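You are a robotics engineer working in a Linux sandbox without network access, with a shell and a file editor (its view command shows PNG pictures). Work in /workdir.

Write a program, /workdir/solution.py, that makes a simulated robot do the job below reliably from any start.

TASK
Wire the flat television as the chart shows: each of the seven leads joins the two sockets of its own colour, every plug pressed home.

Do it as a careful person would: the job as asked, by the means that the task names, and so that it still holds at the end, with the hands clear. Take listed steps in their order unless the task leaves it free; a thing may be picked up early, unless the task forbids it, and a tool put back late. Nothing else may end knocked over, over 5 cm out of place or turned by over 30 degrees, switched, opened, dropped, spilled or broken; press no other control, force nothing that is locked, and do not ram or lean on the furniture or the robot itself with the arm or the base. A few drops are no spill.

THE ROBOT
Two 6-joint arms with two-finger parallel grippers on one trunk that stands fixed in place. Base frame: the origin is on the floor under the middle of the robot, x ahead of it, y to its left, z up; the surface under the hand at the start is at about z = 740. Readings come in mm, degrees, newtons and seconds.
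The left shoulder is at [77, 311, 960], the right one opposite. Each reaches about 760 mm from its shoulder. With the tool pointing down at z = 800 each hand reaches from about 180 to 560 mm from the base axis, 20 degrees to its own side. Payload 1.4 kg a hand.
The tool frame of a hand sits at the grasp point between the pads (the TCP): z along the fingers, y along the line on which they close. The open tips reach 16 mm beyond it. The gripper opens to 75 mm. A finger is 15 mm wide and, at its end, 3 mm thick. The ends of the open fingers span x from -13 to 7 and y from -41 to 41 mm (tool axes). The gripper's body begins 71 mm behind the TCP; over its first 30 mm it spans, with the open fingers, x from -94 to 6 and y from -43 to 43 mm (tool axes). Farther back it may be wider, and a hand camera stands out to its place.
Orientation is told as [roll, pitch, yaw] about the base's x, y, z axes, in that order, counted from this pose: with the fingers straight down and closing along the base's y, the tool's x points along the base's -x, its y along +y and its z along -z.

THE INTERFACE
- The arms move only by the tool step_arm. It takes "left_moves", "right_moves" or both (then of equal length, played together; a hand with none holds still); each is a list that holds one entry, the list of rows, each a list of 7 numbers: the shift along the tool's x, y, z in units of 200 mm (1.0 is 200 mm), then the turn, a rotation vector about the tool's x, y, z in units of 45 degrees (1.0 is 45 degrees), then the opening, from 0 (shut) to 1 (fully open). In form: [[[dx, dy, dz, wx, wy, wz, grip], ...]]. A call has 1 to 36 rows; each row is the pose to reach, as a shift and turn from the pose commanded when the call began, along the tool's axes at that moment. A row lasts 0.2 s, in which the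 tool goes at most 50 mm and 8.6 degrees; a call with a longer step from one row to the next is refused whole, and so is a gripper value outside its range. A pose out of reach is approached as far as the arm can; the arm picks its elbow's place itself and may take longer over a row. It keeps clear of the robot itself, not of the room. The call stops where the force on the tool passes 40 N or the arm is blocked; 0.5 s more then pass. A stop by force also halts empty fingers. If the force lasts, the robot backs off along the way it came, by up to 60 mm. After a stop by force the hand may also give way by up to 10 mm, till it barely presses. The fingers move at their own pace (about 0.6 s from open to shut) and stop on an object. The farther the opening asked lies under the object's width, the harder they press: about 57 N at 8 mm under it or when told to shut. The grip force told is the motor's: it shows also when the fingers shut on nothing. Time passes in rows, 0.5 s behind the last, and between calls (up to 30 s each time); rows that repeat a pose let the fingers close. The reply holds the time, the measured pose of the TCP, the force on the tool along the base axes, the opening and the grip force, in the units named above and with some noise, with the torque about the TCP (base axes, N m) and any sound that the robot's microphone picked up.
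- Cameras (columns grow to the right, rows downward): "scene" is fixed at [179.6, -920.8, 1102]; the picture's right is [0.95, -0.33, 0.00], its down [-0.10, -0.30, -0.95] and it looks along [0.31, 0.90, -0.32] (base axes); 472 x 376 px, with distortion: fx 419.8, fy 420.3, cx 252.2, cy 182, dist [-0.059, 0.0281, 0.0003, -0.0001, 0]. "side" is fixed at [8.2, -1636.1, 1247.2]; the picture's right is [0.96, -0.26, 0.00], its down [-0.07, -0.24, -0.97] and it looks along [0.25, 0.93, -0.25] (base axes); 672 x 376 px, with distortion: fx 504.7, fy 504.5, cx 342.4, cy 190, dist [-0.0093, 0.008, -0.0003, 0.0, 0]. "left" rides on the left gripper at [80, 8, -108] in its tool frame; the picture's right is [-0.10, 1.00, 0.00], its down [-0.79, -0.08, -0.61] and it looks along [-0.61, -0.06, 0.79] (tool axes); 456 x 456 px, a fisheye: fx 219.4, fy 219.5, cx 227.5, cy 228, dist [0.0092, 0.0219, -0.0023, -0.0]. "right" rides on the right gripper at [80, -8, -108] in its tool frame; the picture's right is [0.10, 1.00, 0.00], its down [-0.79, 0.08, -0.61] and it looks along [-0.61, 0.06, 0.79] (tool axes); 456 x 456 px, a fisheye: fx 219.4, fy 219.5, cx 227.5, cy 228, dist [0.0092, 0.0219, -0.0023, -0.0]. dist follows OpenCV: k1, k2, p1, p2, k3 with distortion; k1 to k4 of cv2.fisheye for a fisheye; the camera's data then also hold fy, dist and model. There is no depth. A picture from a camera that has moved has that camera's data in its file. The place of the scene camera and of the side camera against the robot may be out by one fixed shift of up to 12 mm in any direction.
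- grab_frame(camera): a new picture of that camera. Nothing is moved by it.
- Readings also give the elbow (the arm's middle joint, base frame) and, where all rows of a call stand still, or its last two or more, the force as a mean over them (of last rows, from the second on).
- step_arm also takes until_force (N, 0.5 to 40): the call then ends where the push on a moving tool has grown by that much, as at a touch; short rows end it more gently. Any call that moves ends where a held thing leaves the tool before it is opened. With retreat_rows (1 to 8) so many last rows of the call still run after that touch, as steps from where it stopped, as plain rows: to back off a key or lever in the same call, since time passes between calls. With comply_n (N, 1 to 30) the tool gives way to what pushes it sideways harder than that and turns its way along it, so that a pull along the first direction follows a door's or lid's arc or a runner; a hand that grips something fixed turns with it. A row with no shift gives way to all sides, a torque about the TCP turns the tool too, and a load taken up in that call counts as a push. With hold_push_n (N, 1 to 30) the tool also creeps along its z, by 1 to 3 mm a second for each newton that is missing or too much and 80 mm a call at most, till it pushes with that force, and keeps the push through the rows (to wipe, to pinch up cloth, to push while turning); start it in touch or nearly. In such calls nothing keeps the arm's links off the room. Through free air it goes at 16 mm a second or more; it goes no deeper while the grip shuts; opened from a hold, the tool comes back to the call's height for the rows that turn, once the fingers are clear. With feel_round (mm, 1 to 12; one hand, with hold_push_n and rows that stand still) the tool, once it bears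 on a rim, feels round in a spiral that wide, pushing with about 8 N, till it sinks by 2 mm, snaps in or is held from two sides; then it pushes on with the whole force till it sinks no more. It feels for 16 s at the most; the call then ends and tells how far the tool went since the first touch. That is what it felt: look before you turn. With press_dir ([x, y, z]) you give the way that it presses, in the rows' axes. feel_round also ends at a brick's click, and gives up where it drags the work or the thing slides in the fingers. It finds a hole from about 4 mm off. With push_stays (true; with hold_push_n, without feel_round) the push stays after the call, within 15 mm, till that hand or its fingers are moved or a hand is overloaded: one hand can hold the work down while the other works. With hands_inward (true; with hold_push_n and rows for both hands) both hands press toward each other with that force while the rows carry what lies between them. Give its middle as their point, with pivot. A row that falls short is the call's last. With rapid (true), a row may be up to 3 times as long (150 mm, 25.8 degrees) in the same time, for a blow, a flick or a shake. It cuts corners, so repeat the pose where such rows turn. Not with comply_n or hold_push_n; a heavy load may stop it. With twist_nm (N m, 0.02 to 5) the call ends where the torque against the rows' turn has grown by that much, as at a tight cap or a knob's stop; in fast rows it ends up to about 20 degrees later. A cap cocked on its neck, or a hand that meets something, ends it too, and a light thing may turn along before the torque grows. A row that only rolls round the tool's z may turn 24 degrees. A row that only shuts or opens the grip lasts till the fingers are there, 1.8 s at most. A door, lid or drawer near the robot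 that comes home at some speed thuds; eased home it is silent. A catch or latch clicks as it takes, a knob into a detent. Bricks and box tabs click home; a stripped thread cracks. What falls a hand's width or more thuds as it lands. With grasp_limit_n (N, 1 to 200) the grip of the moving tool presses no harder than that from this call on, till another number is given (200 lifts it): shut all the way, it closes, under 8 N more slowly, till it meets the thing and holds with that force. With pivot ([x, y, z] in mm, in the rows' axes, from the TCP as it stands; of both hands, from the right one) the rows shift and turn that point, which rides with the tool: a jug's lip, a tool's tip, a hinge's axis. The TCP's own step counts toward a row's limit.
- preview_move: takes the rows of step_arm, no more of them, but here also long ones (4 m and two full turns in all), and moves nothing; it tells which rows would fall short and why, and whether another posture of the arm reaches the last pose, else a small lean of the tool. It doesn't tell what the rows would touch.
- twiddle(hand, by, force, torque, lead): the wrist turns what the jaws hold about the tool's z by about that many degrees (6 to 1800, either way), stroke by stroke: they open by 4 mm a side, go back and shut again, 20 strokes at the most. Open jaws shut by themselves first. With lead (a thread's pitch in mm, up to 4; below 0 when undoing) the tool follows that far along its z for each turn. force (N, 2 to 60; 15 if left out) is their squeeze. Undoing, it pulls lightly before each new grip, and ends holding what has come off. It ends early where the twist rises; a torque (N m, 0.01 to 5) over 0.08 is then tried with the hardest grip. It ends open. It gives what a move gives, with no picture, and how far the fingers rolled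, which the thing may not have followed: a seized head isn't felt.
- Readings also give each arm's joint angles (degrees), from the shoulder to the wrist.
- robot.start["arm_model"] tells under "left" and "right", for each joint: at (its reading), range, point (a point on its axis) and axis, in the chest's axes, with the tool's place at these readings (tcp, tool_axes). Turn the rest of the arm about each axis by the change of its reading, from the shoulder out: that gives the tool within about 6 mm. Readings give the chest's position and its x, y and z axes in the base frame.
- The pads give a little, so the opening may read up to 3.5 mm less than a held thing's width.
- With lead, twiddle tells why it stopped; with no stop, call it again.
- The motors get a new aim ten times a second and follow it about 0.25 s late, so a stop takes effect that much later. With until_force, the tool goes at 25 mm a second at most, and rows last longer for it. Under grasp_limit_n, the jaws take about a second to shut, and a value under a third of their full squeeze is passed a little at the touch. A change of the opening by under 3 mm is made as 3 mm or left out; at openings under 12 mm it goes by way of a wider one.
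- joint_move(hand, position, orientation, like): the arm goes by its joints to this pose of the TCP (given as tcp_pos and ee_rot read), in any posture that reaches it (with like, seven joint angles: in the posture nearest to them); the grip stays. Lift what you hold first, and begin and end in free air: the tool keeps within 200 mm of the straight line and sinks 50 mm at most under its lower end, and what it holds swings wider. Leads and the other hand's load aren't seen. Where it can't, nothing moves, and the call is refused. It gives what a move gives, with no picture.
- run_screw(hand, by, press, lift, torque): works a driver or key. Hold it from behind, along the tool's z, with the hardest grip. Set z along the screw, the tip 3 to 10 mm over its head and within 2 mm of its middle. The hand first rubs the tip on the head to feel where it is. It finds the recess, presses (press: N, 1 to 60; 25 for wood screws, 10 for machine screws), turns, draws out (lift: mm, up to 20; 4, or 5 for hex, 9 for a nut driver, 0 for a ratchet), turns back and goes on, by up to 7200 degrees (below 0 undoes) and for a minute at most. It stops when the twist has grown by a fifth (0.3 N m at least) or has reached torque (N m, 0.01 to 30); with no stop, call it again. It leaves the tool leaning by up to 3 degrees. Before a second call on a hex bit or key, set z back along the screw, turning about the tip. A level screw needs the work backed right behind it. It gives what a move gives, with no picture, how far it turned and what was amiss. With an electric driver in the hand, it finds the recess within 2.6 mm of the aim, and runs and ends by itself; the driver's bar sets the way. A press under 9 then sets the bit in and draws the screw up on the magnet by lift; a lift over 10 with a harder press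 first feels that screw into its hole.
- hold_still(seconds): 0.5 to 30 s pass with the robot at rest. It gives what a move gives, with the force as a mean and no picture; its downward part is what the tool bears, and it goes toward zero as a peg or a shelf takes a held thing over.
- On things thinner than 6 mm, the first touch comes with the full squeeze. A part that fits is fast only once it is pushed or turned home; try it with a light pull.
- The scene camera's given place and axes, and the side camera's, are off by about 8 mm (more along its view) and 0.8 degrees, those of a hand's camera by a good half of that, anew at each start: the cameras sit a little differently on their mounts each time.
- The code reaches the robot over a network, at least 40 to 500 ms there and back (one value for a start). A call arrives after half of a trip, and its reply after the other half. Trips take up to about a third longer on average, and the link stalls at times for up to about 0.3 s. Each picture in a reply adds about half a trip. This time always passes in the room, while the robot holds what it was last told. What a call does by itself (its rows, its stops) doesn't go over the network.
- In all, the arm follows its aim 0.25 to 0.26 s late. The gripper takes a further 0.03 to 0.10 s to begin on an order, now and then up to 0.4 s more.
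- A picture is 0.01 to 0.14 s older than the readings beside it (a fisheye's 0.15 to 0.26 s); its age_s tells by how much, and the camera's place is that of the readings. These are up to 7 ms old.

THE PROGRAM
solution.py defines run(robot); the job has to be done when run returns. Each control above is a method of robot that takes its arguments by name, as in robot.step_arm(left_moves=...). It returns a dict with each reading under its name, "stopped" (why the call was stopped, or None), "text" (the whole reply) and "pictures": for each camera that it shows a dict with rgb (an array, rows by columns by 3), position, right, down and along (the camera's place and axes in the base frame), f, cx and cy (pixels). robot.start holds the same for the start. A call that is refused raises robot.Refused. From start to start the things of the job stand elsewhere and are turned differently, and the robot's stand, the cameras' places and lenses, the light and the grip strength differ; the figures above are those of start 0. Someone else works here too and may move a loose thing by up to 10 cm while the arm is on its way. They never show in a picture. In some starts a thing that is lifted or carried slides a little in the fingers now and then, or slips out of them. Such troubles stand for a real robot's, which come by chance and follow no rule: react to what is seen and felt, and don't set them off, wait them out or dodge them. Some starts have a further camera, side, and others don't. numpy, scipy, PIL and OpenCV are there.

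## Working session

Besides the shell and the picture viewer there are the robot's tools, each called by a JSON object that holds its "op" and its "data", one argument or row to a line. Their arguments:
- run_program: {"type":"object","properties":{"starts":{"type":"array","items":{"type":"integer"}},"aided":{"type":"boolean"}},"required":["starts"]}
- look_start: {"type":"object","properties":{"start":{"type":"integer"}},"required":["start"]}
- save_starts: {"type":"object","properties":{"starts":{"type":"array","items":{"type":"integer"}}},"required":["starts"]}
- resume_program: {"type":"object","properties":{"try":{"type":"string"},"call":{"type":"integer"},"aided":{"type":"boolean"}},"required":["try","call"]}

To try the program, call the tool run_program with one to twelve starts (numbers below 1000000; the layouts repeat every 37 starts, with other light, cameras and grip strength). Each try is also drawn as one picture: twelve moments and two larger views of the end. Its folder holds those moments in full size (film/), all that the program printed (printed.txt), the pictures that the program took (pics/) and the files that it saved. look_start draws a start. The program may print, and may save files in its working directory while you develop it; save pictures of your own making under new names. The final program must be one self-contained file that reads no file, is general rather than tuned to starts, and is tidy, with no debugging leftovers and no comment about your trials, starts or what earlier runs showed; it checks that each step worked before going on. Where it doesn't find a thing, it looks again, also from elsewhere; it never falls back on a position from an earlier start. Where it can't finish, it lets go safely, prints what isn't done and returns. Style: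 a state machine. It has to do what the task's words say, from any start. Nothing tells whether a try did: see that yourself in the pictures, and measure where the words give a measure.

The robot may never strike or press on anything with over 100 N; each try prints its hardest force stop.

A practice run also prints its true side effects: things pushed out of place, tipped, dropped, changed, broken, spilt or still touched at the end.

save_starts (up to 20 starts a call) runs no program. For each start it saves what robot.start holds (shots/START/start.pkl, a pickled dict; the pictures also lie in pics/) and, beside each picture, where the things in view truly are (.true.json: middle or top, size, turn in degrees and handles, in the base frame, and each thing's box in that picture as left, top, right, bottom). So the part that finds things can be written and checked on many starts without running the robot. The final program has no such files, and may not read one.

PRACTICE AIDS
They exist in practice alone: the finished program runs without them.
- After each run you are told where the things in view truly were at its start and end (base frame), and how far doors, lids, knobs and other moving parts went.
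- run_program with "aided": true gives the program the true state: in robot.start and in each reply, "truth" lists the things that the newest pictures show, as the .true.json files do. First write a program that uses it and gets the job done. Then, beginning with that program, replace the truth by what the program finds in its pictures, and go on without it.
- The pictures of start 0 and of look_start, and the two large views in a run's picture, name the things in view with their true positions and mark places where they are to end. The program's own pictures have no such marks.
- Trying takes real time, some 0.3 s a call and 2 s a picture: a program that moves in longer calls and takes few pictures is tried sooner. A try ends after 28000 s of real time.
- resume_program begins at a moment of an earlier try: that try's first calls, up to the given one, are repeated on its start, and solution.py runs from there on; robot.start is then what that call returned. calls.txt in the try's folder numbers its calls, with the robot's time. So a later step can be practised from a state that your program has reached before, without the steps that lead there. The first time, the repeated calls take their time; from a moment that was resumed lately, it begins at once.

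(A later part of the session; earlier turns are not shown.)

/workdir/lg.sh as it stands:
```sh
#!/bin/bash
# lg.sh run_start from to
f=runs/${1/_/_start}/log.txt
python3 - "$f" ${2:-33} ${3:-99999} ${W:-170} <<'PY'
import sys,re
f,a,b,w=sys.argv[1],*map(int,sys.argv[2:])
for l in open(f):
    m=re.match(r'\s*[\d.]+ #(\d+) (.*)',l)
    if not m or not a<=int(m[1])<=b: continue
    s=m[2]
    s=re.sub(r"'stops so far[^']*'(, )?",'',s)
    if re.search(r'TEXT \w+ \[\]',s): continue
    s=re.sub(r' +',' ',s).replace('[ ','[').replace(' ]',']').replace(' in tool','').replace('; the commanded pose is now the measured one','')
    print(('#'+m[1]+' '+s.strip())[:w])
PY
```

{"op": "run_program", "data": {
  "starts": [0,1,3,4,8,10,11,13],
  "aided": true
}}

```text
start 0: the program ran to its end; ended at 684 s after 300 calls; force stops 0; side effects: flat orange a is still touched; flat orange lead is still touched; picture: runs/025_start0/film.png
truly, at the start (base frame, mm): brown lead middle [603.0, -294.0, 744.0]; brown plug middle [500.0, -335.0, 748.0], turned -69.0 degrees; brown plug middle [706.0, -254.0, 748.0], turned -69.0 degrees; orange lead middle [415.0, 338.0, 744.0]; orange plug middle [306.0, 286.0, 748.0], turned -64.0 degrees; orange plug middle [524.0, 391.0, 748.0], turned -64.0 degrees; red lead middle [591.0, -430.0, 744.0]; red plug middle [470.0, -473.0, 748.0], turned -71.0 degrees; red plug middle [712.0, -388.0, 748.0], turned -71.0 degrees; blue lead middle [479.0, 258.0, 744.0]; blue plug middle [357.0, 267.0, 748.0], turned -94.0 degrees; blue plug middle [600.0, 248.0, 748.0], turned -94.0 degrees; yellow lead middle [538.0, 290.0, 744.0]; yellow plug middle [410.0, 295.0, 748.0], turned -92.0 degrees; yellow plug middle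 [666.0, 287.0, 748.0], turned -92.0 degrees; white lead middle [489.0, -271.0, 744.0]
truly, at the end (base frame, mm): brown lead middle [603.0, -294.0, 744.0]; brown plug middle [500.0, -335.0, 748.0], turned -69.0 degrees; brown plug middle [706.0, -254.0, 748.0], turned -69.0 degrees; orange lead middle [362.0, 61.0, 1113.0]; orange plug middle [365.0, 51.0, 1108.0], turned 141.0 degrees; orange plug middle [355.0, 61.0, 1036.0], turned -81.0 degrees; red lead middle [591.0, -430.0, 744.0]; red plug middle [470.0, -473.0, 748.0], turned -71.0 degrees; red plug middle [712.0, -388.0, 748.0], turned -71.0 degrees; blue lead middle [479.0, 258.0, 744.0]; blue plug middle [357.0, 267.0, 748.0], turned -94.0 degrees; blue plug middle [600.0, 248.0, 748.0], turned -94.0 degrees; yellow lead middle [538.0, 290.0, 744.0]; yellow plug middle [410.0, 295.0, 748.0], turned -92.0 degrees; yellow plug middle [666.0, 287.0, 748.0], turned -92.0 degrees; white lead middle [489.0, -271.0, 744.0]
KeyError('cap')
seated 0 cpu 129

start 1: the program ran to its end; ended at 724 s after 300 calls; force stops 1, the hardest at 40 N; side effects: flat blue lead is still touched; flat blue a does not stay where it was left; picture: runs/025_start1/film.png
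truly, at the start (base frame, mm): brown lead middle [459.0, -244.0, 744.0]; brown plug middle [353.0, -213.0, 748.0], turned -106.0 degrees; brown plug middle [565.0, -275.0, 748.0], turned -106.0 degrees; orange lead middle [474.0, 483.0, 744.0]; orange plug middle [354.0, 487.0, 748.0], turned -96.0 degrees; orange plug middle [595.0, 489.0, 748.0], turned -86.0 degrees; red lead middle [442.0, -355.0, 744.0]; red plug middle [315.0, -370.0, 748.0], turned -83.0 degrees; red plug middle [570.0, -340.0, 748.0], turned -83.0 degrees; blue lead middle [421.0, 333.0, 744.0]; blue plug middle [308.0, 380.0, 748.0], turned -113.0 degrees; blue plug middle [533.0, 285.0, 748.0], turned -113.0 degrees; yellow lead middle [322.0, 399.0, 744.0]; yellow plug middle [194.0, 406.0, 748.0], turned -93.0 degrees; yellow plug middle [450.0, 393.0, 748.0], turned -93.0 degrees; white lead middle [407.0, -151.0, 744.0]
truly, at the end (base frame, mm): brown lead middle [459.0, -244.0, 744.0]; brown plug middle [353.0, -213.0, 748.0], turned -106.0 degrees; brown plug middle [565.0, -275.0, 748.0], turned -106.0 degrees; orange lead middle [474.0, 485.0, 744.0]; orange plug middle [353.0, 487.0, 748.0], turned -94.0 degrees; orange plug middle [595.0, 489.0, 748.0], turned -86.0 degrees; red lead middle [442.0, -355.0, 744.0]; red plug middle [315.0, -370.0, 748.0], turned -83.0 degrees; red plug middle [570.0, -340.0, 748.0], turned -83.0 degrees; blue lead middle [414.0, 40.0, 868.0]; blue plug middle [390.0, 44.0, 855.0], turned -144.0 degrees; blue plug middle [435.0, 71.0, 786.0], turned -178.0 degrees; yellow lead middle [322.0, 399.0, 744.0]; yellow plug middle [194.0, 406.0, 748.0], turned -93.0 degrees; yellow plug middle [450.0, 393.0, 748.0], turned -93.0 degrees; white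 lead middle [407.0, -151.0, 744.0]
KeyError('cap')
seated 3 cpu 139

start 3: the program ran to its end; ended at 674 s after 300 calls; force stops 0; side effects: flat brown a is still touched; flat brown lead is still touched; flat brown b does not stay where it was left; picture: runs/025_start3/film.png
truly, at the start (base frame, mm): brown lead middle [314.0, -205.0, 744.0]; brown plug middle [206.0, -185.0, 748.0], turned -100.0 degrees; brown plug middle [423.0, -224.0, 748.0], turned -100.0 degrees; orange lead middle [319.0, 539.0, 744.0]; orange plug middle [198.0, 542.0, 748.0], turned -92.0 degrees; orange plug middle [440.0, 535.0, 748.0], turned -92.0 degrees; red lead middle [508.0, -277.0, 744.0]; red plug middle [380.0, -278.0, 748.0], turned -90.0 degrees; red plug middle [636.0, -276.0, 748.0], turned -90.0 degrees; blue lead middle [301.0, 358.0, 744.0]; blue plug middle [180.0, 354.0, 748.0], turned -88.0 degrees; blue plug middle [423.0, 362.0, 748.0], turned -88.0 degrees; yellow lead middle [338.0, 382.0, 744.0]; yellow plug middle [210.0, 389.0, 748.0], turned -93.0 degrees; yellow plug middle [466.0, 374.0, 748.0], turned -93.0 degrees; white lead middle [393.0, -183.0, 744.0]
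truly, at the end (base frame, mm): brown lead middle [362.0, 197.0, 858.0]; brown plug middle [377.0, 258.0, 836.0], turned 175.0 degrees; brown plug middle [296.0, 179.0, 825.0], turned -114.0 degrees; orange lead middle [319.0, 539.0, 744.0]; orange plug middle [198.0, 542.0, 748.0], turned -92.0 degrees; orange plug middle [440.0, 535.0, 748.0], turned -92.0 degrees; red lead middle [424.0, 134.0, 838.0]; red plug middle [408.0, 187.0, 786.0], turned 178.0 degrees; red plug middle [404.0, 67.0, 786.0], turned -3.0 degrees; blue lead middle [301.0, 358.0, 744.0]; blue plug middle [180.0, 354.0, 748.0], turned -88.0 degrees; blue plug middle [423.0, 362.0, 748.0], turned -88.0 degrees; yellow lead middle [338.0, 382.0, 744.0]; yellow plug middle [210.0, 389.0, 748.0], turned -93.0 degrees; yellow plug middle [466.0, 374.0, 748.0], turned -93.0 degrees; white lead middle [394.0, -182.0, 744.0]
KeyError('cap')
seated 4 cpu 111

start 4: the program ran to its end; ended at 650 s after 300 calls; force stops 1, the hardest at 40 N; side effects: flat yellow lead is still touched; picture: runs/025_start4/film.png
truly, at the start (base frame, mm): brown lead middle [494.0, -366.0, 744.0]; brown plug middle [384.0, -377.0, 748.0], turned -84.0 degrees; brown plug middle [604.0, -354.0, 748.0], turned -84.0 degrees; orange lead middle [408.0, 375.0, 744.0]; orange plug middle [297.0, 327.0, 748.0], turned -66.0 degrees; orange plug middle [518.0, 424.0, 748.0], turned -66.0 degrees; red lead middle [600.0, -383.0, 744.0]; red plug middle [472.0, -375.0, 748.0], turned -93.0 degrees; red plug middle [728.0, -390.0, 748.0], turned -93.0 degrees; blue lead middle [506.0, 258.0, 744.0]; blue plug middle [384.0, 263.0, 748.0], turned -93.0 degrees; blue plug middle [627.0, 252.0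, 748.0], turned -93.0 degrees; yellow lead middle [508.0, 301.0, 744.0]; yellow plug middle [380.0, 311.0, 748.0], turned -100.0 degrees; yellow plug middle [637.0, 297.0, 748.0], turned -95.0 degrees; white lead middle [417.0, -255.0, 744.0]
truly, at the end (base frame, mm): brown lead middle [494.0, -366.0, 744.0]; brown plug middle [384.0, -377.0, 748.0], turned -84.0 degrees; brown plug middle [604.0, -354.0, 748.0], turned -84.0 degrees; orange lead middle [408.0, 375.0, 744.0]; orange plug middle [297.0, 327.0, 748.0], turned -66.0 degrees; orange plug middle [518.0, 424.0, 748.0], turned -66.0 degrees; red lead middle [600.0, -383.0, 744.0]; red plug middle [472.0, -375.0, 748.0], turned -93.0 degrees; red plug middle [728.0, -390.0, 748.0], turned -93.0 degrees; blue lead middle [506.0, 258.0, 744.0]; blue plug middle [384.0, 263.0, 748.0], turned -93.0 degrees; blue plug middle [627.0, 252.0, 748.0], turned -93.0 degrees; yellow lead middle [409.0, 76.0, 988.0]; yellow plug middle [423.0, 121.0, 1020.0], turned -151.0 degrees; yellow plug middle [421.0, 78.0, 875.0], turned 125.0 degrees; white lead middle [403.0, -108.0, 824.0]
KeyError('cap')
seated 0 cpu 126

start 8: the program ran to its end; ended at 655 s after 300 calls; force stops 0; side effects: flat blue a is still touched; flat blue lead is still touched; picture: runs/025_start8/film.png
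truly, at the start (base frame, mm): brown lead middle [375.0, -212.0, 744.0]; brown plug middle [281.0, -154.0, 748.0], turned -122.0 degrees; brown plug middle [469.0, -271.0, 748.0], turned -122.0 degrees; orange lead middle [510.0, 512.0, 744.0]; orange plug middle [391.0, 533.0, 748.0], turned -100.0 degrees; orange plug middle [629.0, 491.0, 748.0], turned -100.0 degrees; red lead middle [464.0, -290.0, 744.0]; red plug middle [339.0, -317.0, 748.0], turned -78.0 degrees; red plug middle [589.0, -264.0, 748.0], turned -78.0 degrees; blue lead middle [397.0, 357.0, 744.0]; blue plug middle [275.0, 352.0, 748.0], turned -89.0 degrees; blue plug middle [518.0, 356.0, 748.0], turned -94.0 degrees; yellow lead middle [463.0, 356.0, 744.0]; yellow plug middle [342.0, 315.0, 748.0], turned -73.0 degrees; yellow plug middle [583.0, 402.0, 748.0], turned -68.0 degrees; white lead middle [533.0, -209.0, 744.0]
truly, at the end (base frame, mm): brown lead middle [375.0, -212.0, 744.0]; brown plug middle [281.0, -154.0, 748.0], turned -122.0 degrees; brown plug middle [469.0, -271.0, 748.0], turned -122.0 degrees; orange lead middle [510.0, 512.0, 744.0]; orange plug middle [391.0, 533.0, 748.0], turned -100.0 degrees; orange plug middle [629.0, 491.0, 748.0], turned -100.0 degrees; red lead middle [464.0, -290.0, 744.0]; red plug middle [339.0, -317.0, 748.0], turned -78.0 degrees; red plug middle [589.0, -264.0, 748.0], turned -78.0 degrees; blue lead middle [651.0, 40.0, 854.0]; blue plug middle [616.0, 88.0, 794.0], turned 0.0 degrees; blue plug middle [617.0, 25.0, 834.0], turned 80.0 degrees; yellow lead middle [463.0, 356.0, 744.0]; yellow plug middle [342.0, 315.0, 748.0], turned -73.0 degrees; yellow plug middle [583.0, 402.0, 748.0], turned -68.0 degrees; white lead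 middle [533.0, -209.0, 744.0]
KeyError('cap')
seated 0 cpu 126

start 10: the program ran to its end; ended at 640 s after 300 calls; force stops 0; side effects: flat orange lead is still touched; picture: runs/025_start10/film.png
truly, at the start (base frame, mm): brown lead middle [403.0, -258.0, 744.0]; brown plug middle [296.0, -233.0, 748.0], turned -98.0 degrees; brown plug middle [509.0, -287.0, 748.0], turned -103.0 degrees; orange lead middle [599.0, 423.0, 744.0]; orange plug middle [480.0, 440.0, 748.0], turned -98.0 degrees; orange plug middle [719.0, 406.0, 748.0], turned -98.0 degrees; red lead middle [503.0, -306.0, 744.0]; red plug middle [377.0, -330.0, 748.0], turned -79.0 degrees; red plug middle [629.0, -283.0, 748.0], turned -79.0 degrees; blue lead middle [536.0, 284.0, 744.0]; blue plug middle [414.0, 292.0, 748.0], turned -94.0 degrees; blue plug middle [657.0, 276.0, 748.0], turned -94.0 degrees; yellow lead middle [408.0, 319.0, 744.0]; yellow plug middle [281.0, 304.0, 748.0], turned -83.0 degrees; yellow plug middle [535.0, 335.0, 748.0], turned -83.0 degrees; white lead middle [424.0, -255.0, 745.0]
truly, at the end (base frame, mm): brown lead middle [403.0, -258.0, 744.0]; brown plug middle [296.0, -233.0, 748.0], turned -98.0 degrees; brown plug middle [509.0, -287.0, 748.0], turned -103.0 degrees; orange lead middle [301.0, -41.0, 1036.0]; orange plug middle [291.0, -45.0, 949.0], turned -15.0 degrees; orange plug middle [352.0, -51.0, 1023.0], turned -71.0 degrees; red lead middle [503.0, -306.0, 744.0]; red plug middle [377.0, -330.0, 748.0], turned -79.0 degrees; red plug middle [629.0, -283.0, 748.0], turned -79.0 degrees; blue lead middle [532.0, -43.0, 834.0]; blue plug middle [494.0, -69.0, 786.0], turned -7.0 degrees; blue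 plug middle [562.0, 14.0, 786.0], turned -4.0 degrees; yellow lead middle [400.0, -130.0, 848.0]; yellow plug middle [343.0, -138.0, 786.0], turned -7.0 degrees; yellow plug middle [463.0, -126.0, 786.0], turned 176.0 degrees; white lead middle [424.0, -255.0, 745.0]
KeyError('cap')
seated 4 cpu 90

start 11: the program ran to its end; ended at 824 s after 300 calls; force stops 0; side effects: flat white lead is still touched; picture: runs/025_start11/film.png
truly, at the start (base frame, mm): brown lead middle [567.0, -304.0, 744.0]; brown plug middle [461.0, -334.0, 748.0], turned -74.0 degrees; brown plug middle [674.0, -274.0, 748.0], turned -74.0 degrees; orange lead middle [568.0, 309.0, 744.0]; orange plug middle [448.0, 325.0, 748.0], turned -98.0 degrees; orange plug middle [688.0, 292.0, 748.0], turned -98.0 degrees; red lead middle [546.0, -378.0, 744.0]; red plug middle [429.0, -430.0, 748.0], turned -66.0 degrees; red plug middle [663.0, -326.0, 748.0], turned -66.0 degrees; blue lead middle [515.0, 269.0, 744.0]; blue plug middle [393.0, 267.0, 748.0], turned -90.0 degrees; blue plug middle [636.0, 271.0, 748.0], turned -90.0 degrees; yellow lead middle [417.0, 281.0, 745.0]; yellow plug middle [293.0, 312.0, 748.0], turned -99.0 degrees; yellow plug middle [536.0, 234.0, 748.0], turned -116.0 degrees; white lead middle [500.0, -275.0, 744.0]
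truly, at the end (base frame, mm): brown lead middle [569.0, -304.0, 744.0]; brown plug middle [462.0, -334.0, 748.0], turned -75.0 degrees; brown plug middle [676.0, -275.0, 748.0], turned -76.0 degrees; orange lead middle [568.0, 309.0, 744.0]; orange plug middle [448.0, 325.0, 748.0], turned -98.0 degrees; orange plug middle [688.0, 292.0, 748.0], turned -98.0 degrees; red lead middle [546.0, -378.0, 744.0]; red plug middle [429.0, -430.0, 748.0], turned -66.0 degrees; red plug middle [663.0, -326.0, 748.0], turned -66.0 degrees; blue lead middle [515.0, 269.0, 744.0]; blue plug middle [393.0, 267.0, 748.0], turned -90.0 degrees; blue plug middle [636.0, 271.0, 748.0], turned -90.0 degrees; yellow lead middle [417.0, 281.0, 745.0]; yellow plug middle [293.0, 312.0, 748.0], turned -99.0 degrees; yellow plug middle [536.0, 234.0, 748.0], turned -116.0 degrees; white lead middle [376.0, 35.0, 880.0]
KeyError('cap')
seated 1 cpu 88

start 13: the program ran to its end; ended at 698 s after 300 calls; force stops 0; side effects: flat red lead is still touched; picture: runs/025_start13/film.png
truly, at the start (base frame, mm): brown lead middle [405.0, -212.0, 744.0]; brown plug middle [296.0, -231.0, 748.0], turned -80.0 degrees; brown plug middle [514.0, -193.0, 748.0], turned -80.0 degrees; orange lead middle [503.0, 548.0, 744.0]; orange plug middle [398.0, 607.0, 748.0], turned -119.0 degrees; orange plug middle [609.0, 489.0, 748.0], turned -119.0 degrees; red lead middle [557.0, -284.0, 744.0]; red plug middle [444.0, -226.0, 748.0], turned -117.0 degrees; red plug middle [671.0, -343.0, 748.0], turned -117.0 degrees; blue lead middle [423.0, 383.0, 744.0]; blue plug middle [302.0, 396.0, 748.0], turned -96.0 degrees; blue plug middle [544.0, 368.0, 748.0],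 turned -97.0 degrees; yellow lead middle [550.0, 421.0, 744.0]; yellow plug middle [422.0, 421.0, 748.0], turned -90.0 degrees; yellow plug middle [678.0, 420.0, 748.0], turned -90.0 degrees; white lead middle [384.0, -130.0, 744.0]
truly, at the end (base frame, mm): brown lead middle [405.0, -212.0, 744.0]; brown plug middle [296.0, -231.0, 748.0], turned -80.0 degrees; brown plug middle [514.0, -193.0, 748.0], turned -80.0 degrees; orange lead middle [503.0, 548.0, 744.0]; orange plug middle [398.0, 607.0, 748.0], turned -119.0 degrees; orange plug middle [609.0, 489.0, 748.0], turned -119.0 degrees; red lead middle [473.0, 92.0, 860.0]; red plug middle [455.0, 61.0, 847.0], turned 57.0 degrees; red plug middle [478.0, 71.0, 786.0], turned -1.0 degrees; blue lead middle [423.0, 383.0, 744.0]; blue plug middle [302.0, 396.0, 748.0], turned -96.0 degrees; blue plug middle [544.0, 368.0, 748.0], turned -97.0 degrees; yellow lead middle [417.0, -50.0, 847.0]; yellow plug middle [367.0, -65.0, 786.0], turned -1.0 degrees; yellow plug middle [485.0, -39.0, 786.0], turned -177.0 degrees; white lead middle [381.0, 116.0, 841.0]
KeyError('cap')
seated 5 cpu 122
```

```bash
cd /workdir; python sm.py 025; cd dev; python tl.py 025 | cut -c1-100
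```

```text
0: [None] SV#0 [orange] F#32 HO#43 TH#62 S#82-!noin S#152+P TS#167!meet TS#199!meet TS#227!meet TS#255!meet U#285(pop) HO#297
1: [None] SV#0 [green] F#32!pinch F#44 TH#55 S#75+P TS#91 S#111+P [blue] F#124 TH#135 S#150+P TS#167!meet U#197(pop) HO#209 S#245+P TS#261!noplug TS#279
3: [None] SV#0 [green] F#32 TH#43 S#58+P TS#73 S#111+P [red] F#130 TH#141 S#156+P TS#167 S#198+P [brown] F#209 TS#220 HO#250!gives HO#270!noplug HO#274!noplug HO#278 S#299
4: [None] SV#0 [white] F#32 TH#43 S#60+P TS#73!gives TS#93 S#118+P [yellow] F#129 TH#140 S#153(pop)!tv I#155 S#155!tv S#157!tv HO#161 TH#181 S#196!tv S#198!tv TH#204 S#219!tv S#221!tv TH#225 S#238!tv S#240!tv HO#244 TH#267 S#285!tv S#287!tv TH#291
8: [None] SV#0 [blue] F#32 HO#43 TH#60!close TH#82 S#99-+P TS#134!meet TS#162!meet TS#190!meet TS#218!meet U#248(pop) HO#260 S#278
10: [None] SV#0 [blue] F#32 TH#43 S#58+P TS#69 S#87+P [yellow] F#100 TH#111 S#126+P TS#140 S#165+P [orange] F#176 HO#187 TH#204 S#223+p--+p-!shift S#287!shift TH#291
11: [None] SV#0 [white] F#32 TH#43 S#62+p+p+p-+p-!noin S#141+p+p+p-+p-!noin HO#222 TH#245 S#260+P TS#273
13: [None] SV#0 [yellow] F#32 TH#43 S#59+P TS#73 S#100+P [white] F#111 TH#122 S#137+P TS#150!close TS#170 S#195+P [red] F#204 TH#215 S#228+P TS#239!meet TS#264!meet TS#283!noplug TS#290
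{'F': 17, 'F!pinch': 1, 'HO': 13, 'HO!gives': 1, 'HO!noplug': 2, 'I': 1, 'S': 40, 'S!noin': 3, 'S!shift': 2, 'S!tv': 11, 'SV': 8, 'TH': 23, 'TH!close': 1, 'TS': 27, 'TS!close': 1, 'TS!gives': 1, 'TS!meet': 11, 'TS!noplug': 2, 'U': 3, 'enterFalse': 9, 'enterTrue': 32, 'pressFalse': 10, 'pressTrue': 22}
025_0 82 ora hang W t52 pre 32/33 | +2? +6 +5 +6 +6 +6 +6 +6 +6
025_1 150 blu hang n t52 pre 2/2 | +0? +0 +0 +1 +0 +0 +1? -4?
025_1 247 blu over n t58 pre 28/28 | -4? -6? -6? -4 +4?
025_10 58 blu hang W t52 pre 1/2 | +1? -1 -0 -1
025_10 84 blu stub n t52 pre 24/25 | +0 +1 +0 +0 +2?
025_10 126 yel hang n t52 pre 1/2 | -2? -2 -1 -2 +1?
025_10 162 yel stub n t52 pre 27/26 | -4 -3 -4 -4?
025_10 223 ora hang W t58 pre 23/23 | +2? +4 +4 +4 -21? +24 +24 +25 +24
025_13 59 yel hang n t52 pre 1/3 | -3? -2 -2 -2
025_13 97 yel stub n t52 pre 33/32 | +1 +2 +1 +2?
025_13 228 red hang n t52 pre 2/2 | -0? +0 -1 +2?
025_3 156 red hang n t52 pre 1/2 | -1? -0 -0 +1?
025_3 195 red stub n t51 pre 33/33 | -2 -1 -1 +0?
025_4 196 yel hang n t52 pre 23/24 | +0 +0
025_8 99 blu hang W t55 pre 23/24 | -6? +0 +0 +0 +2 +1 -2? +4 +3
025_8 280 blu over W t52 pre 24/24 | -2 -2 -3 -2 -2 -2 -2 -2 -2
```

```bash
cd /workdir; W=140 ./lg.sh 025_4 150 158; W=120 ./lg.sh 025_0 167 199 | grep -v "plug r"; W=120 ./lg.sh 025_1 167 197 | grep -v "plug [lr]"
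```

```text
#151 plug r 0.62 [2.7 -1.7 15.9] 52 74 d [1.2 -0.6 1. -0.1 2. 0.1] err [4.7 -1.2 1.4]
#151 plug r 0.62 [2.7 -1.7 15.9] 52 74 d [1.2 -0.6 1. -0.1 2. 0.1] err [4.7 -1.2 1.4]
#151 fused tilt 52 vert 16 16
#152 grip right 0 gap 12.2 z [357.8 1. 881.9]
#153 plug r 0.86 [2. 0.3 17.8] 53 89 d [0.3 2. 0.7 1. 0.7 -1.4] err [2.2 -0.6 1.7]
#153 SEAT yellow ('right', ('yellow', 1), 90, False) {'left': (52, 90), 'right': (0, 53)}
#154 TEXT step_arm ['heard: pop']
#155 SETBACK the sockets cannot be made out
#155 RECOVER yellow {'left': (52, 90), 'right': (0, 53)}
#155 INSPECT yellow ('right', ('yellow', 1), 90, False) {'left': (52, 90), 'right': (0, 53)}
#155 SEAT yellow ('right', ('yellow', 1), 90, False) {'left': (52, 90), 'right': (0, 53)}
#157 SETBACK the sockets cannot be made out
#157 RECOVER yellow {'left': (52, 90), 'right': (0, 53)}
#157 SEAT yellow ('right', ('yellow', 1), 90, False) {'left': (52, 90), 'right': (0, 53)}
#167 TAKE_STUB orange ('left', ('orange', 0), -90, False) {'right': (57, 90)}
#167 opt 6 0.74 [495.5 16.8 904.5 98. 81. 9.1] 0.7
#167 offer 0.74 [495. 17. 904.] [98. 81. 9.]
#170 gripcost 4.45 jostle 4.34 [-56. 29. -35.]
#170 opt 6 1.38 [488.2 34.6 882.3 90. 69.5 34.3] 0.4
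#170 opt 6 1.29 [490. 59.3 895.6 92.6 84.9 27.9] 0.4
#170 offer 1.29 [490. 59. 896.] [93. 85. 28.]
#173 gripcost 4.73 jostle 4.65 [-77. 20. -53.]
#173 opt 6 1.41 [522.6 18.2 921.8 92. 73.2 25.] 0.3
#173 opt 6 1.31 [486.9 50.1 897.3 86.9 85.9 28.] 0.3
#173 offer 1.31 [487. 50. 897.] [87. 86. 28.]
#176 gripcost 4.35 jostle 4.11 [-94. 26. -59.]
#176 opt 6 1.39 [492.1 35.3 901.1 88.4 65.2 23.4] 0.4
#176 opt 6 1.32 [485.5 52.1 892. 96.5 85.1 33.5] 0.4
#176 offer 1.32 [486. 52. 892.] [96. 85. 34.]
#179 gripcost 2.67 jostle 2.59 [-78. 20. -57.]
#179 opt 6 1.25 [517.5 23.3 917.1 91. 84.4 22.1] 0.4
#179 opt 6 1.22 [485.7 44.3 897.5 90.5 84.4 23.7] 0.4
#179 offer 1.22 [486. 44. 897.] [91. 84. 24.]
#182 gripcost 3.60 jostle 3.36 [-83. 28. -52.]
#182 opt 6 1.29 [500.8 25.3 897.6 83.6 84.7 23.4] 0.4
#182 opt 6 1.27 [485.4 37.1 894.9 88.3 84.8 27.4] 0.4
#182 offer 1.27 [485. 37. 895.] [88. 85. 27.]
#185 gripcost 3.86 jostle 3.78 [-70. 19. -46.]
#185 opt 6 1.38 [514.7 8. 916.3 93.9 65.6 21.1] 0.4
#185 opt 6 1.31 [482.9 19.7 890.8 88. 83.1 29.5] 0.4
#185 offer 1.31 [483. 20. 891.] [88. 83. 30.]
#188 gripcost 0.94 jostle 0.72 [-85. 31. -55.]
#190 plug l 0.77 [-22.8 -75.3 80.9] 51 56 d [6.9 -3.7 5.6 -2.1 -4.4 -0.4] err [-9.4 -3.2 -3.3]
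#192 plug l 0.80 [-21.9 -15.1 51.6] 48 76 d [-2. 1.9 -3.8 1.8 -0.8 1.] err [-7.3 -0.9 0.3]
#192 fused tilt 51 vert 41 41
#192 gripcost 11.35 jostle 11.03 [-81. 21. -51.]
#192 opt 6 1.5 [552.1 -14.5 918.4 69.5 69.4 -9.8] 0.4
#192 opt 6 1.48 [503.6 -23.2 893.4 85.9 77.3 -3.9] 0.4
#192 offer 1.48 [504. -23. 893.] [86. 77. -4.]
#195 gripcost 5.43 jostle 5.18 [-44. 37. -21.]
#195 opt 6 1.2 [511.9 -21.1 897.4 82.7 82.9 16.2] 0.4
#195 opt 6 1.1 [492.3 51.3 899.9 95.2 85.3 18.8] 0.4
#195 offer 1.10 [492. 51. 900.] [95. 85. 19.]
#198 gripcost 3.99 jostle 3.75 [-70. 28. -41.]
#198 SETBACK the hands cannot meet at the plug
#198 RECOVER orange {'right': (56, 90)}
#199 TEXT step_arm ['left hand out of reach, approached as far as the arm can: row 3 (row 3: joint 4 at its end (1 is at
#199 TAKE_STUB orange ('left', ('orange', 0), -90, False) {'right': (56, 90)}
#199 opt 6 0.61 [487. 23.3 899.2 101.9 76.5 3.2] 0.8
#199 offer 0.61 [487. 23. 899.] [102. 77. 3.]
#167 TAKE_STUB blue ('right', ('blue', 0), 90, False) {'left': (60, 90)}
#167 opt 6 0.74 [396.2 74.5 912. -80.9 86.8 -30.9] 0.8
#167 offer 0.74 [396. 74. 912.] [-81. 87. -31.]
#170 gripcost 33.24 jostle 33.04 [-9. 45. 11.]
#170 opt 6 0.81 [391.9 112.8 911.6 -80.6 74.6 -72.2] 0.5
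#170 opt 6 0.74 [402.4 32.6 894.6 -90.8 81.5 -90.9] 0.5
#170 offer 0.74 [402. 33. 895.] [-91. 82. -91.]
#173 gripcost 26.10 jostle 18.89 [-47. 18. -22.]
#173 opt 6 0.8 [429.3 114.6 912.1 -77.8 81.9 -54.6] 0.5
#173 opt 6 0.78 [404.5 123.2 901.1 -71.1 87.1 -65.4] 0.5
#173 offer 0.78 [404. 123. 901.] [-71. 87. -65.]
#176 gripcost 40.21 jostle 2.76 [127. 56. 28.]
#176 opt 6 0.87 [401.6 23.1 896.9 -53. 82.6 -24.5] 0.5
#176 opt 6 0.85 [400.8 23. 907.1 -83.9 88.6 -87.9] 0.5
#176 offer 0.85 [401. 23. 907.] [-84. 89. -88.]
#179 gripcost 2.38 jostle 2.18 [13. 30. 23.]
#179 opt 6 0.75 [447.5 44.6 928.9 -76.2 61.1 -75.5] 0.5
#179 opt 6 0.68 [358.8 61.5 914. -84.4 85.1 -106.2] 0.5
#179 offer 0.68 [359. 61. 914.] [-84. 85. -106.]
#182 gripcost 5.41 jostle 5.21 [-13. 19. 3.]
#182 opt 6 0.68 [455.5 80.7 928.8 -70.4 59.3 -78.4] 0.5
#182 opt 6 0.63 [403.1 122.5 916.2 -72.9 77.7 -83.8] 0.5
#182 offer 0.63 [403. 122. 916.] [-73. 78. -84.]
#185 gripcost 71.06 jostle 34.02 [-21. 18. 3.]
#185 opt 6 0.7 [406.6 44.5 915.1 -80.6 88.1 -60.3] 0.5
#185 opt 6 0.76 [361.2 39.9 913.5 -87.8 64.6 -111.5] 0.5
#185 offer 0.70 [407. 44. 915.] [-81. 88. -60.]
#188 gripcost 12.97 jostle 12.78 [2. 46. 16.]
#188 opt 6 0.69 [386.7 132.3 872.8 -68.2 75.2 -99.5] 0.5
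#188 opt 6 0.61 [368.8 110.3 915.7 -82.7 76.6 -103.9] 0.5
#188 offer 0.61 [369. 110. 916.] [-83. 77. -104.]
#191 gripcost 15.96 jostle 2.60 [127. 70. 30.]
#191 opt 6 0.74 [415.6 80.3 921.6 -72.1 88.4 -64.1] 0.5
#191 opt 6 0.69 [408.3 21.6 905.2 -76.9 73.3 -75.4] 0.5
#191 offer 0.69 [408. 22. 905.] [-77. 73. -75.]
#194 gripcost 20.11 jostle 19.91 [-0. 32. 17.]
#194 SETBACK the hands cannot meet at the plug
#194 RECOVER blue {'left': (57, 90)}
#195 grip left 26 gap 25.9 z [411.7 24.3 914.6]
#197 UNPLUG blue ('right', ('blue', 1), 90, False) {}
```

```bash
cd /workdir; cat dev/lv.py | head -30; python dev/lv.py 025_4:127,152,155,157 025_11:70,72,80
```

```text
from u import *
def looks(run):
    d=glob.glob(f'/workdir/runs/{run}')[0]; L=pickle.load(open(d+'/L.pkl','rb'))
    fs=sorted((f for f in glob.glob(d+'/pics/*.png') if '/000_' not in f),key=lambda f:int(os.path.basename(f).split('_')[0]))
    for r,f in zip(L,fs): r['file']=f
    return L
def mkview(r):
    p=dict(r['pic']); p['rgb']=cv2.imdecode(p['rgb'],1) if p['rgb'] is not None else cv2.imread(r['file'])[:,:,::-1]; return View(p,r['tool'],r['mount'],r['gap'],r['bal'])
def show(r,rad=45,sc=4,gain=150,draw=True):
    v=mkview(r); pts=[]; c=None; t=f"#{r['n']} {r['h'][0]} {r['state']}"
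    for f in r['fits']:
        if f[0]=='plug':
            _,col,prior,spread,pose,fo=f; P=PLUGS[col].outline(v,pose)[0]; pts.append((v.project(put(pose,P)),(0,0,255) if not pts else (255,0,255))); c=v.project(put(pose,[(0,0,3)]))[0]; t+=f' {fo:.2f}'
        if f[0]=='tv':
            P=TV_SHARP.outline(v,f[1])[0]; pts.append((v.project(put(f[1],P)),(255,255,0)))
        if f[0]=='lead' and f[2] is not None and f[3]>.4: pts.append((v.project(f[2]),(0,0,255)))
    if c is None or rad>200: c=(228,228); sc=rad*sc/228; rad=228
    return label(crop(v,c,rad,sc,pts if draw else [],gain),t)
if __name__=='__main__':
    ims=[]; rad=float(os.environ.get('R',45)); sc=float(os.environ.get('S',340))/2/rad
    for a in sys.argv[1:]:
        run,ns=a.split(':'); L=looks(run.replace('_','_start'))
        for n in ns.split(','):
            lo,hi=(n.split('-')*2)[:2]
            ims+=[show(r,rad,sc,draw=not os.environ.get('RAW')) for r in L if int(lo)<=r['n']<=int(hi)]
    sheet(ims,int(os.environ.get('N',4)))
```

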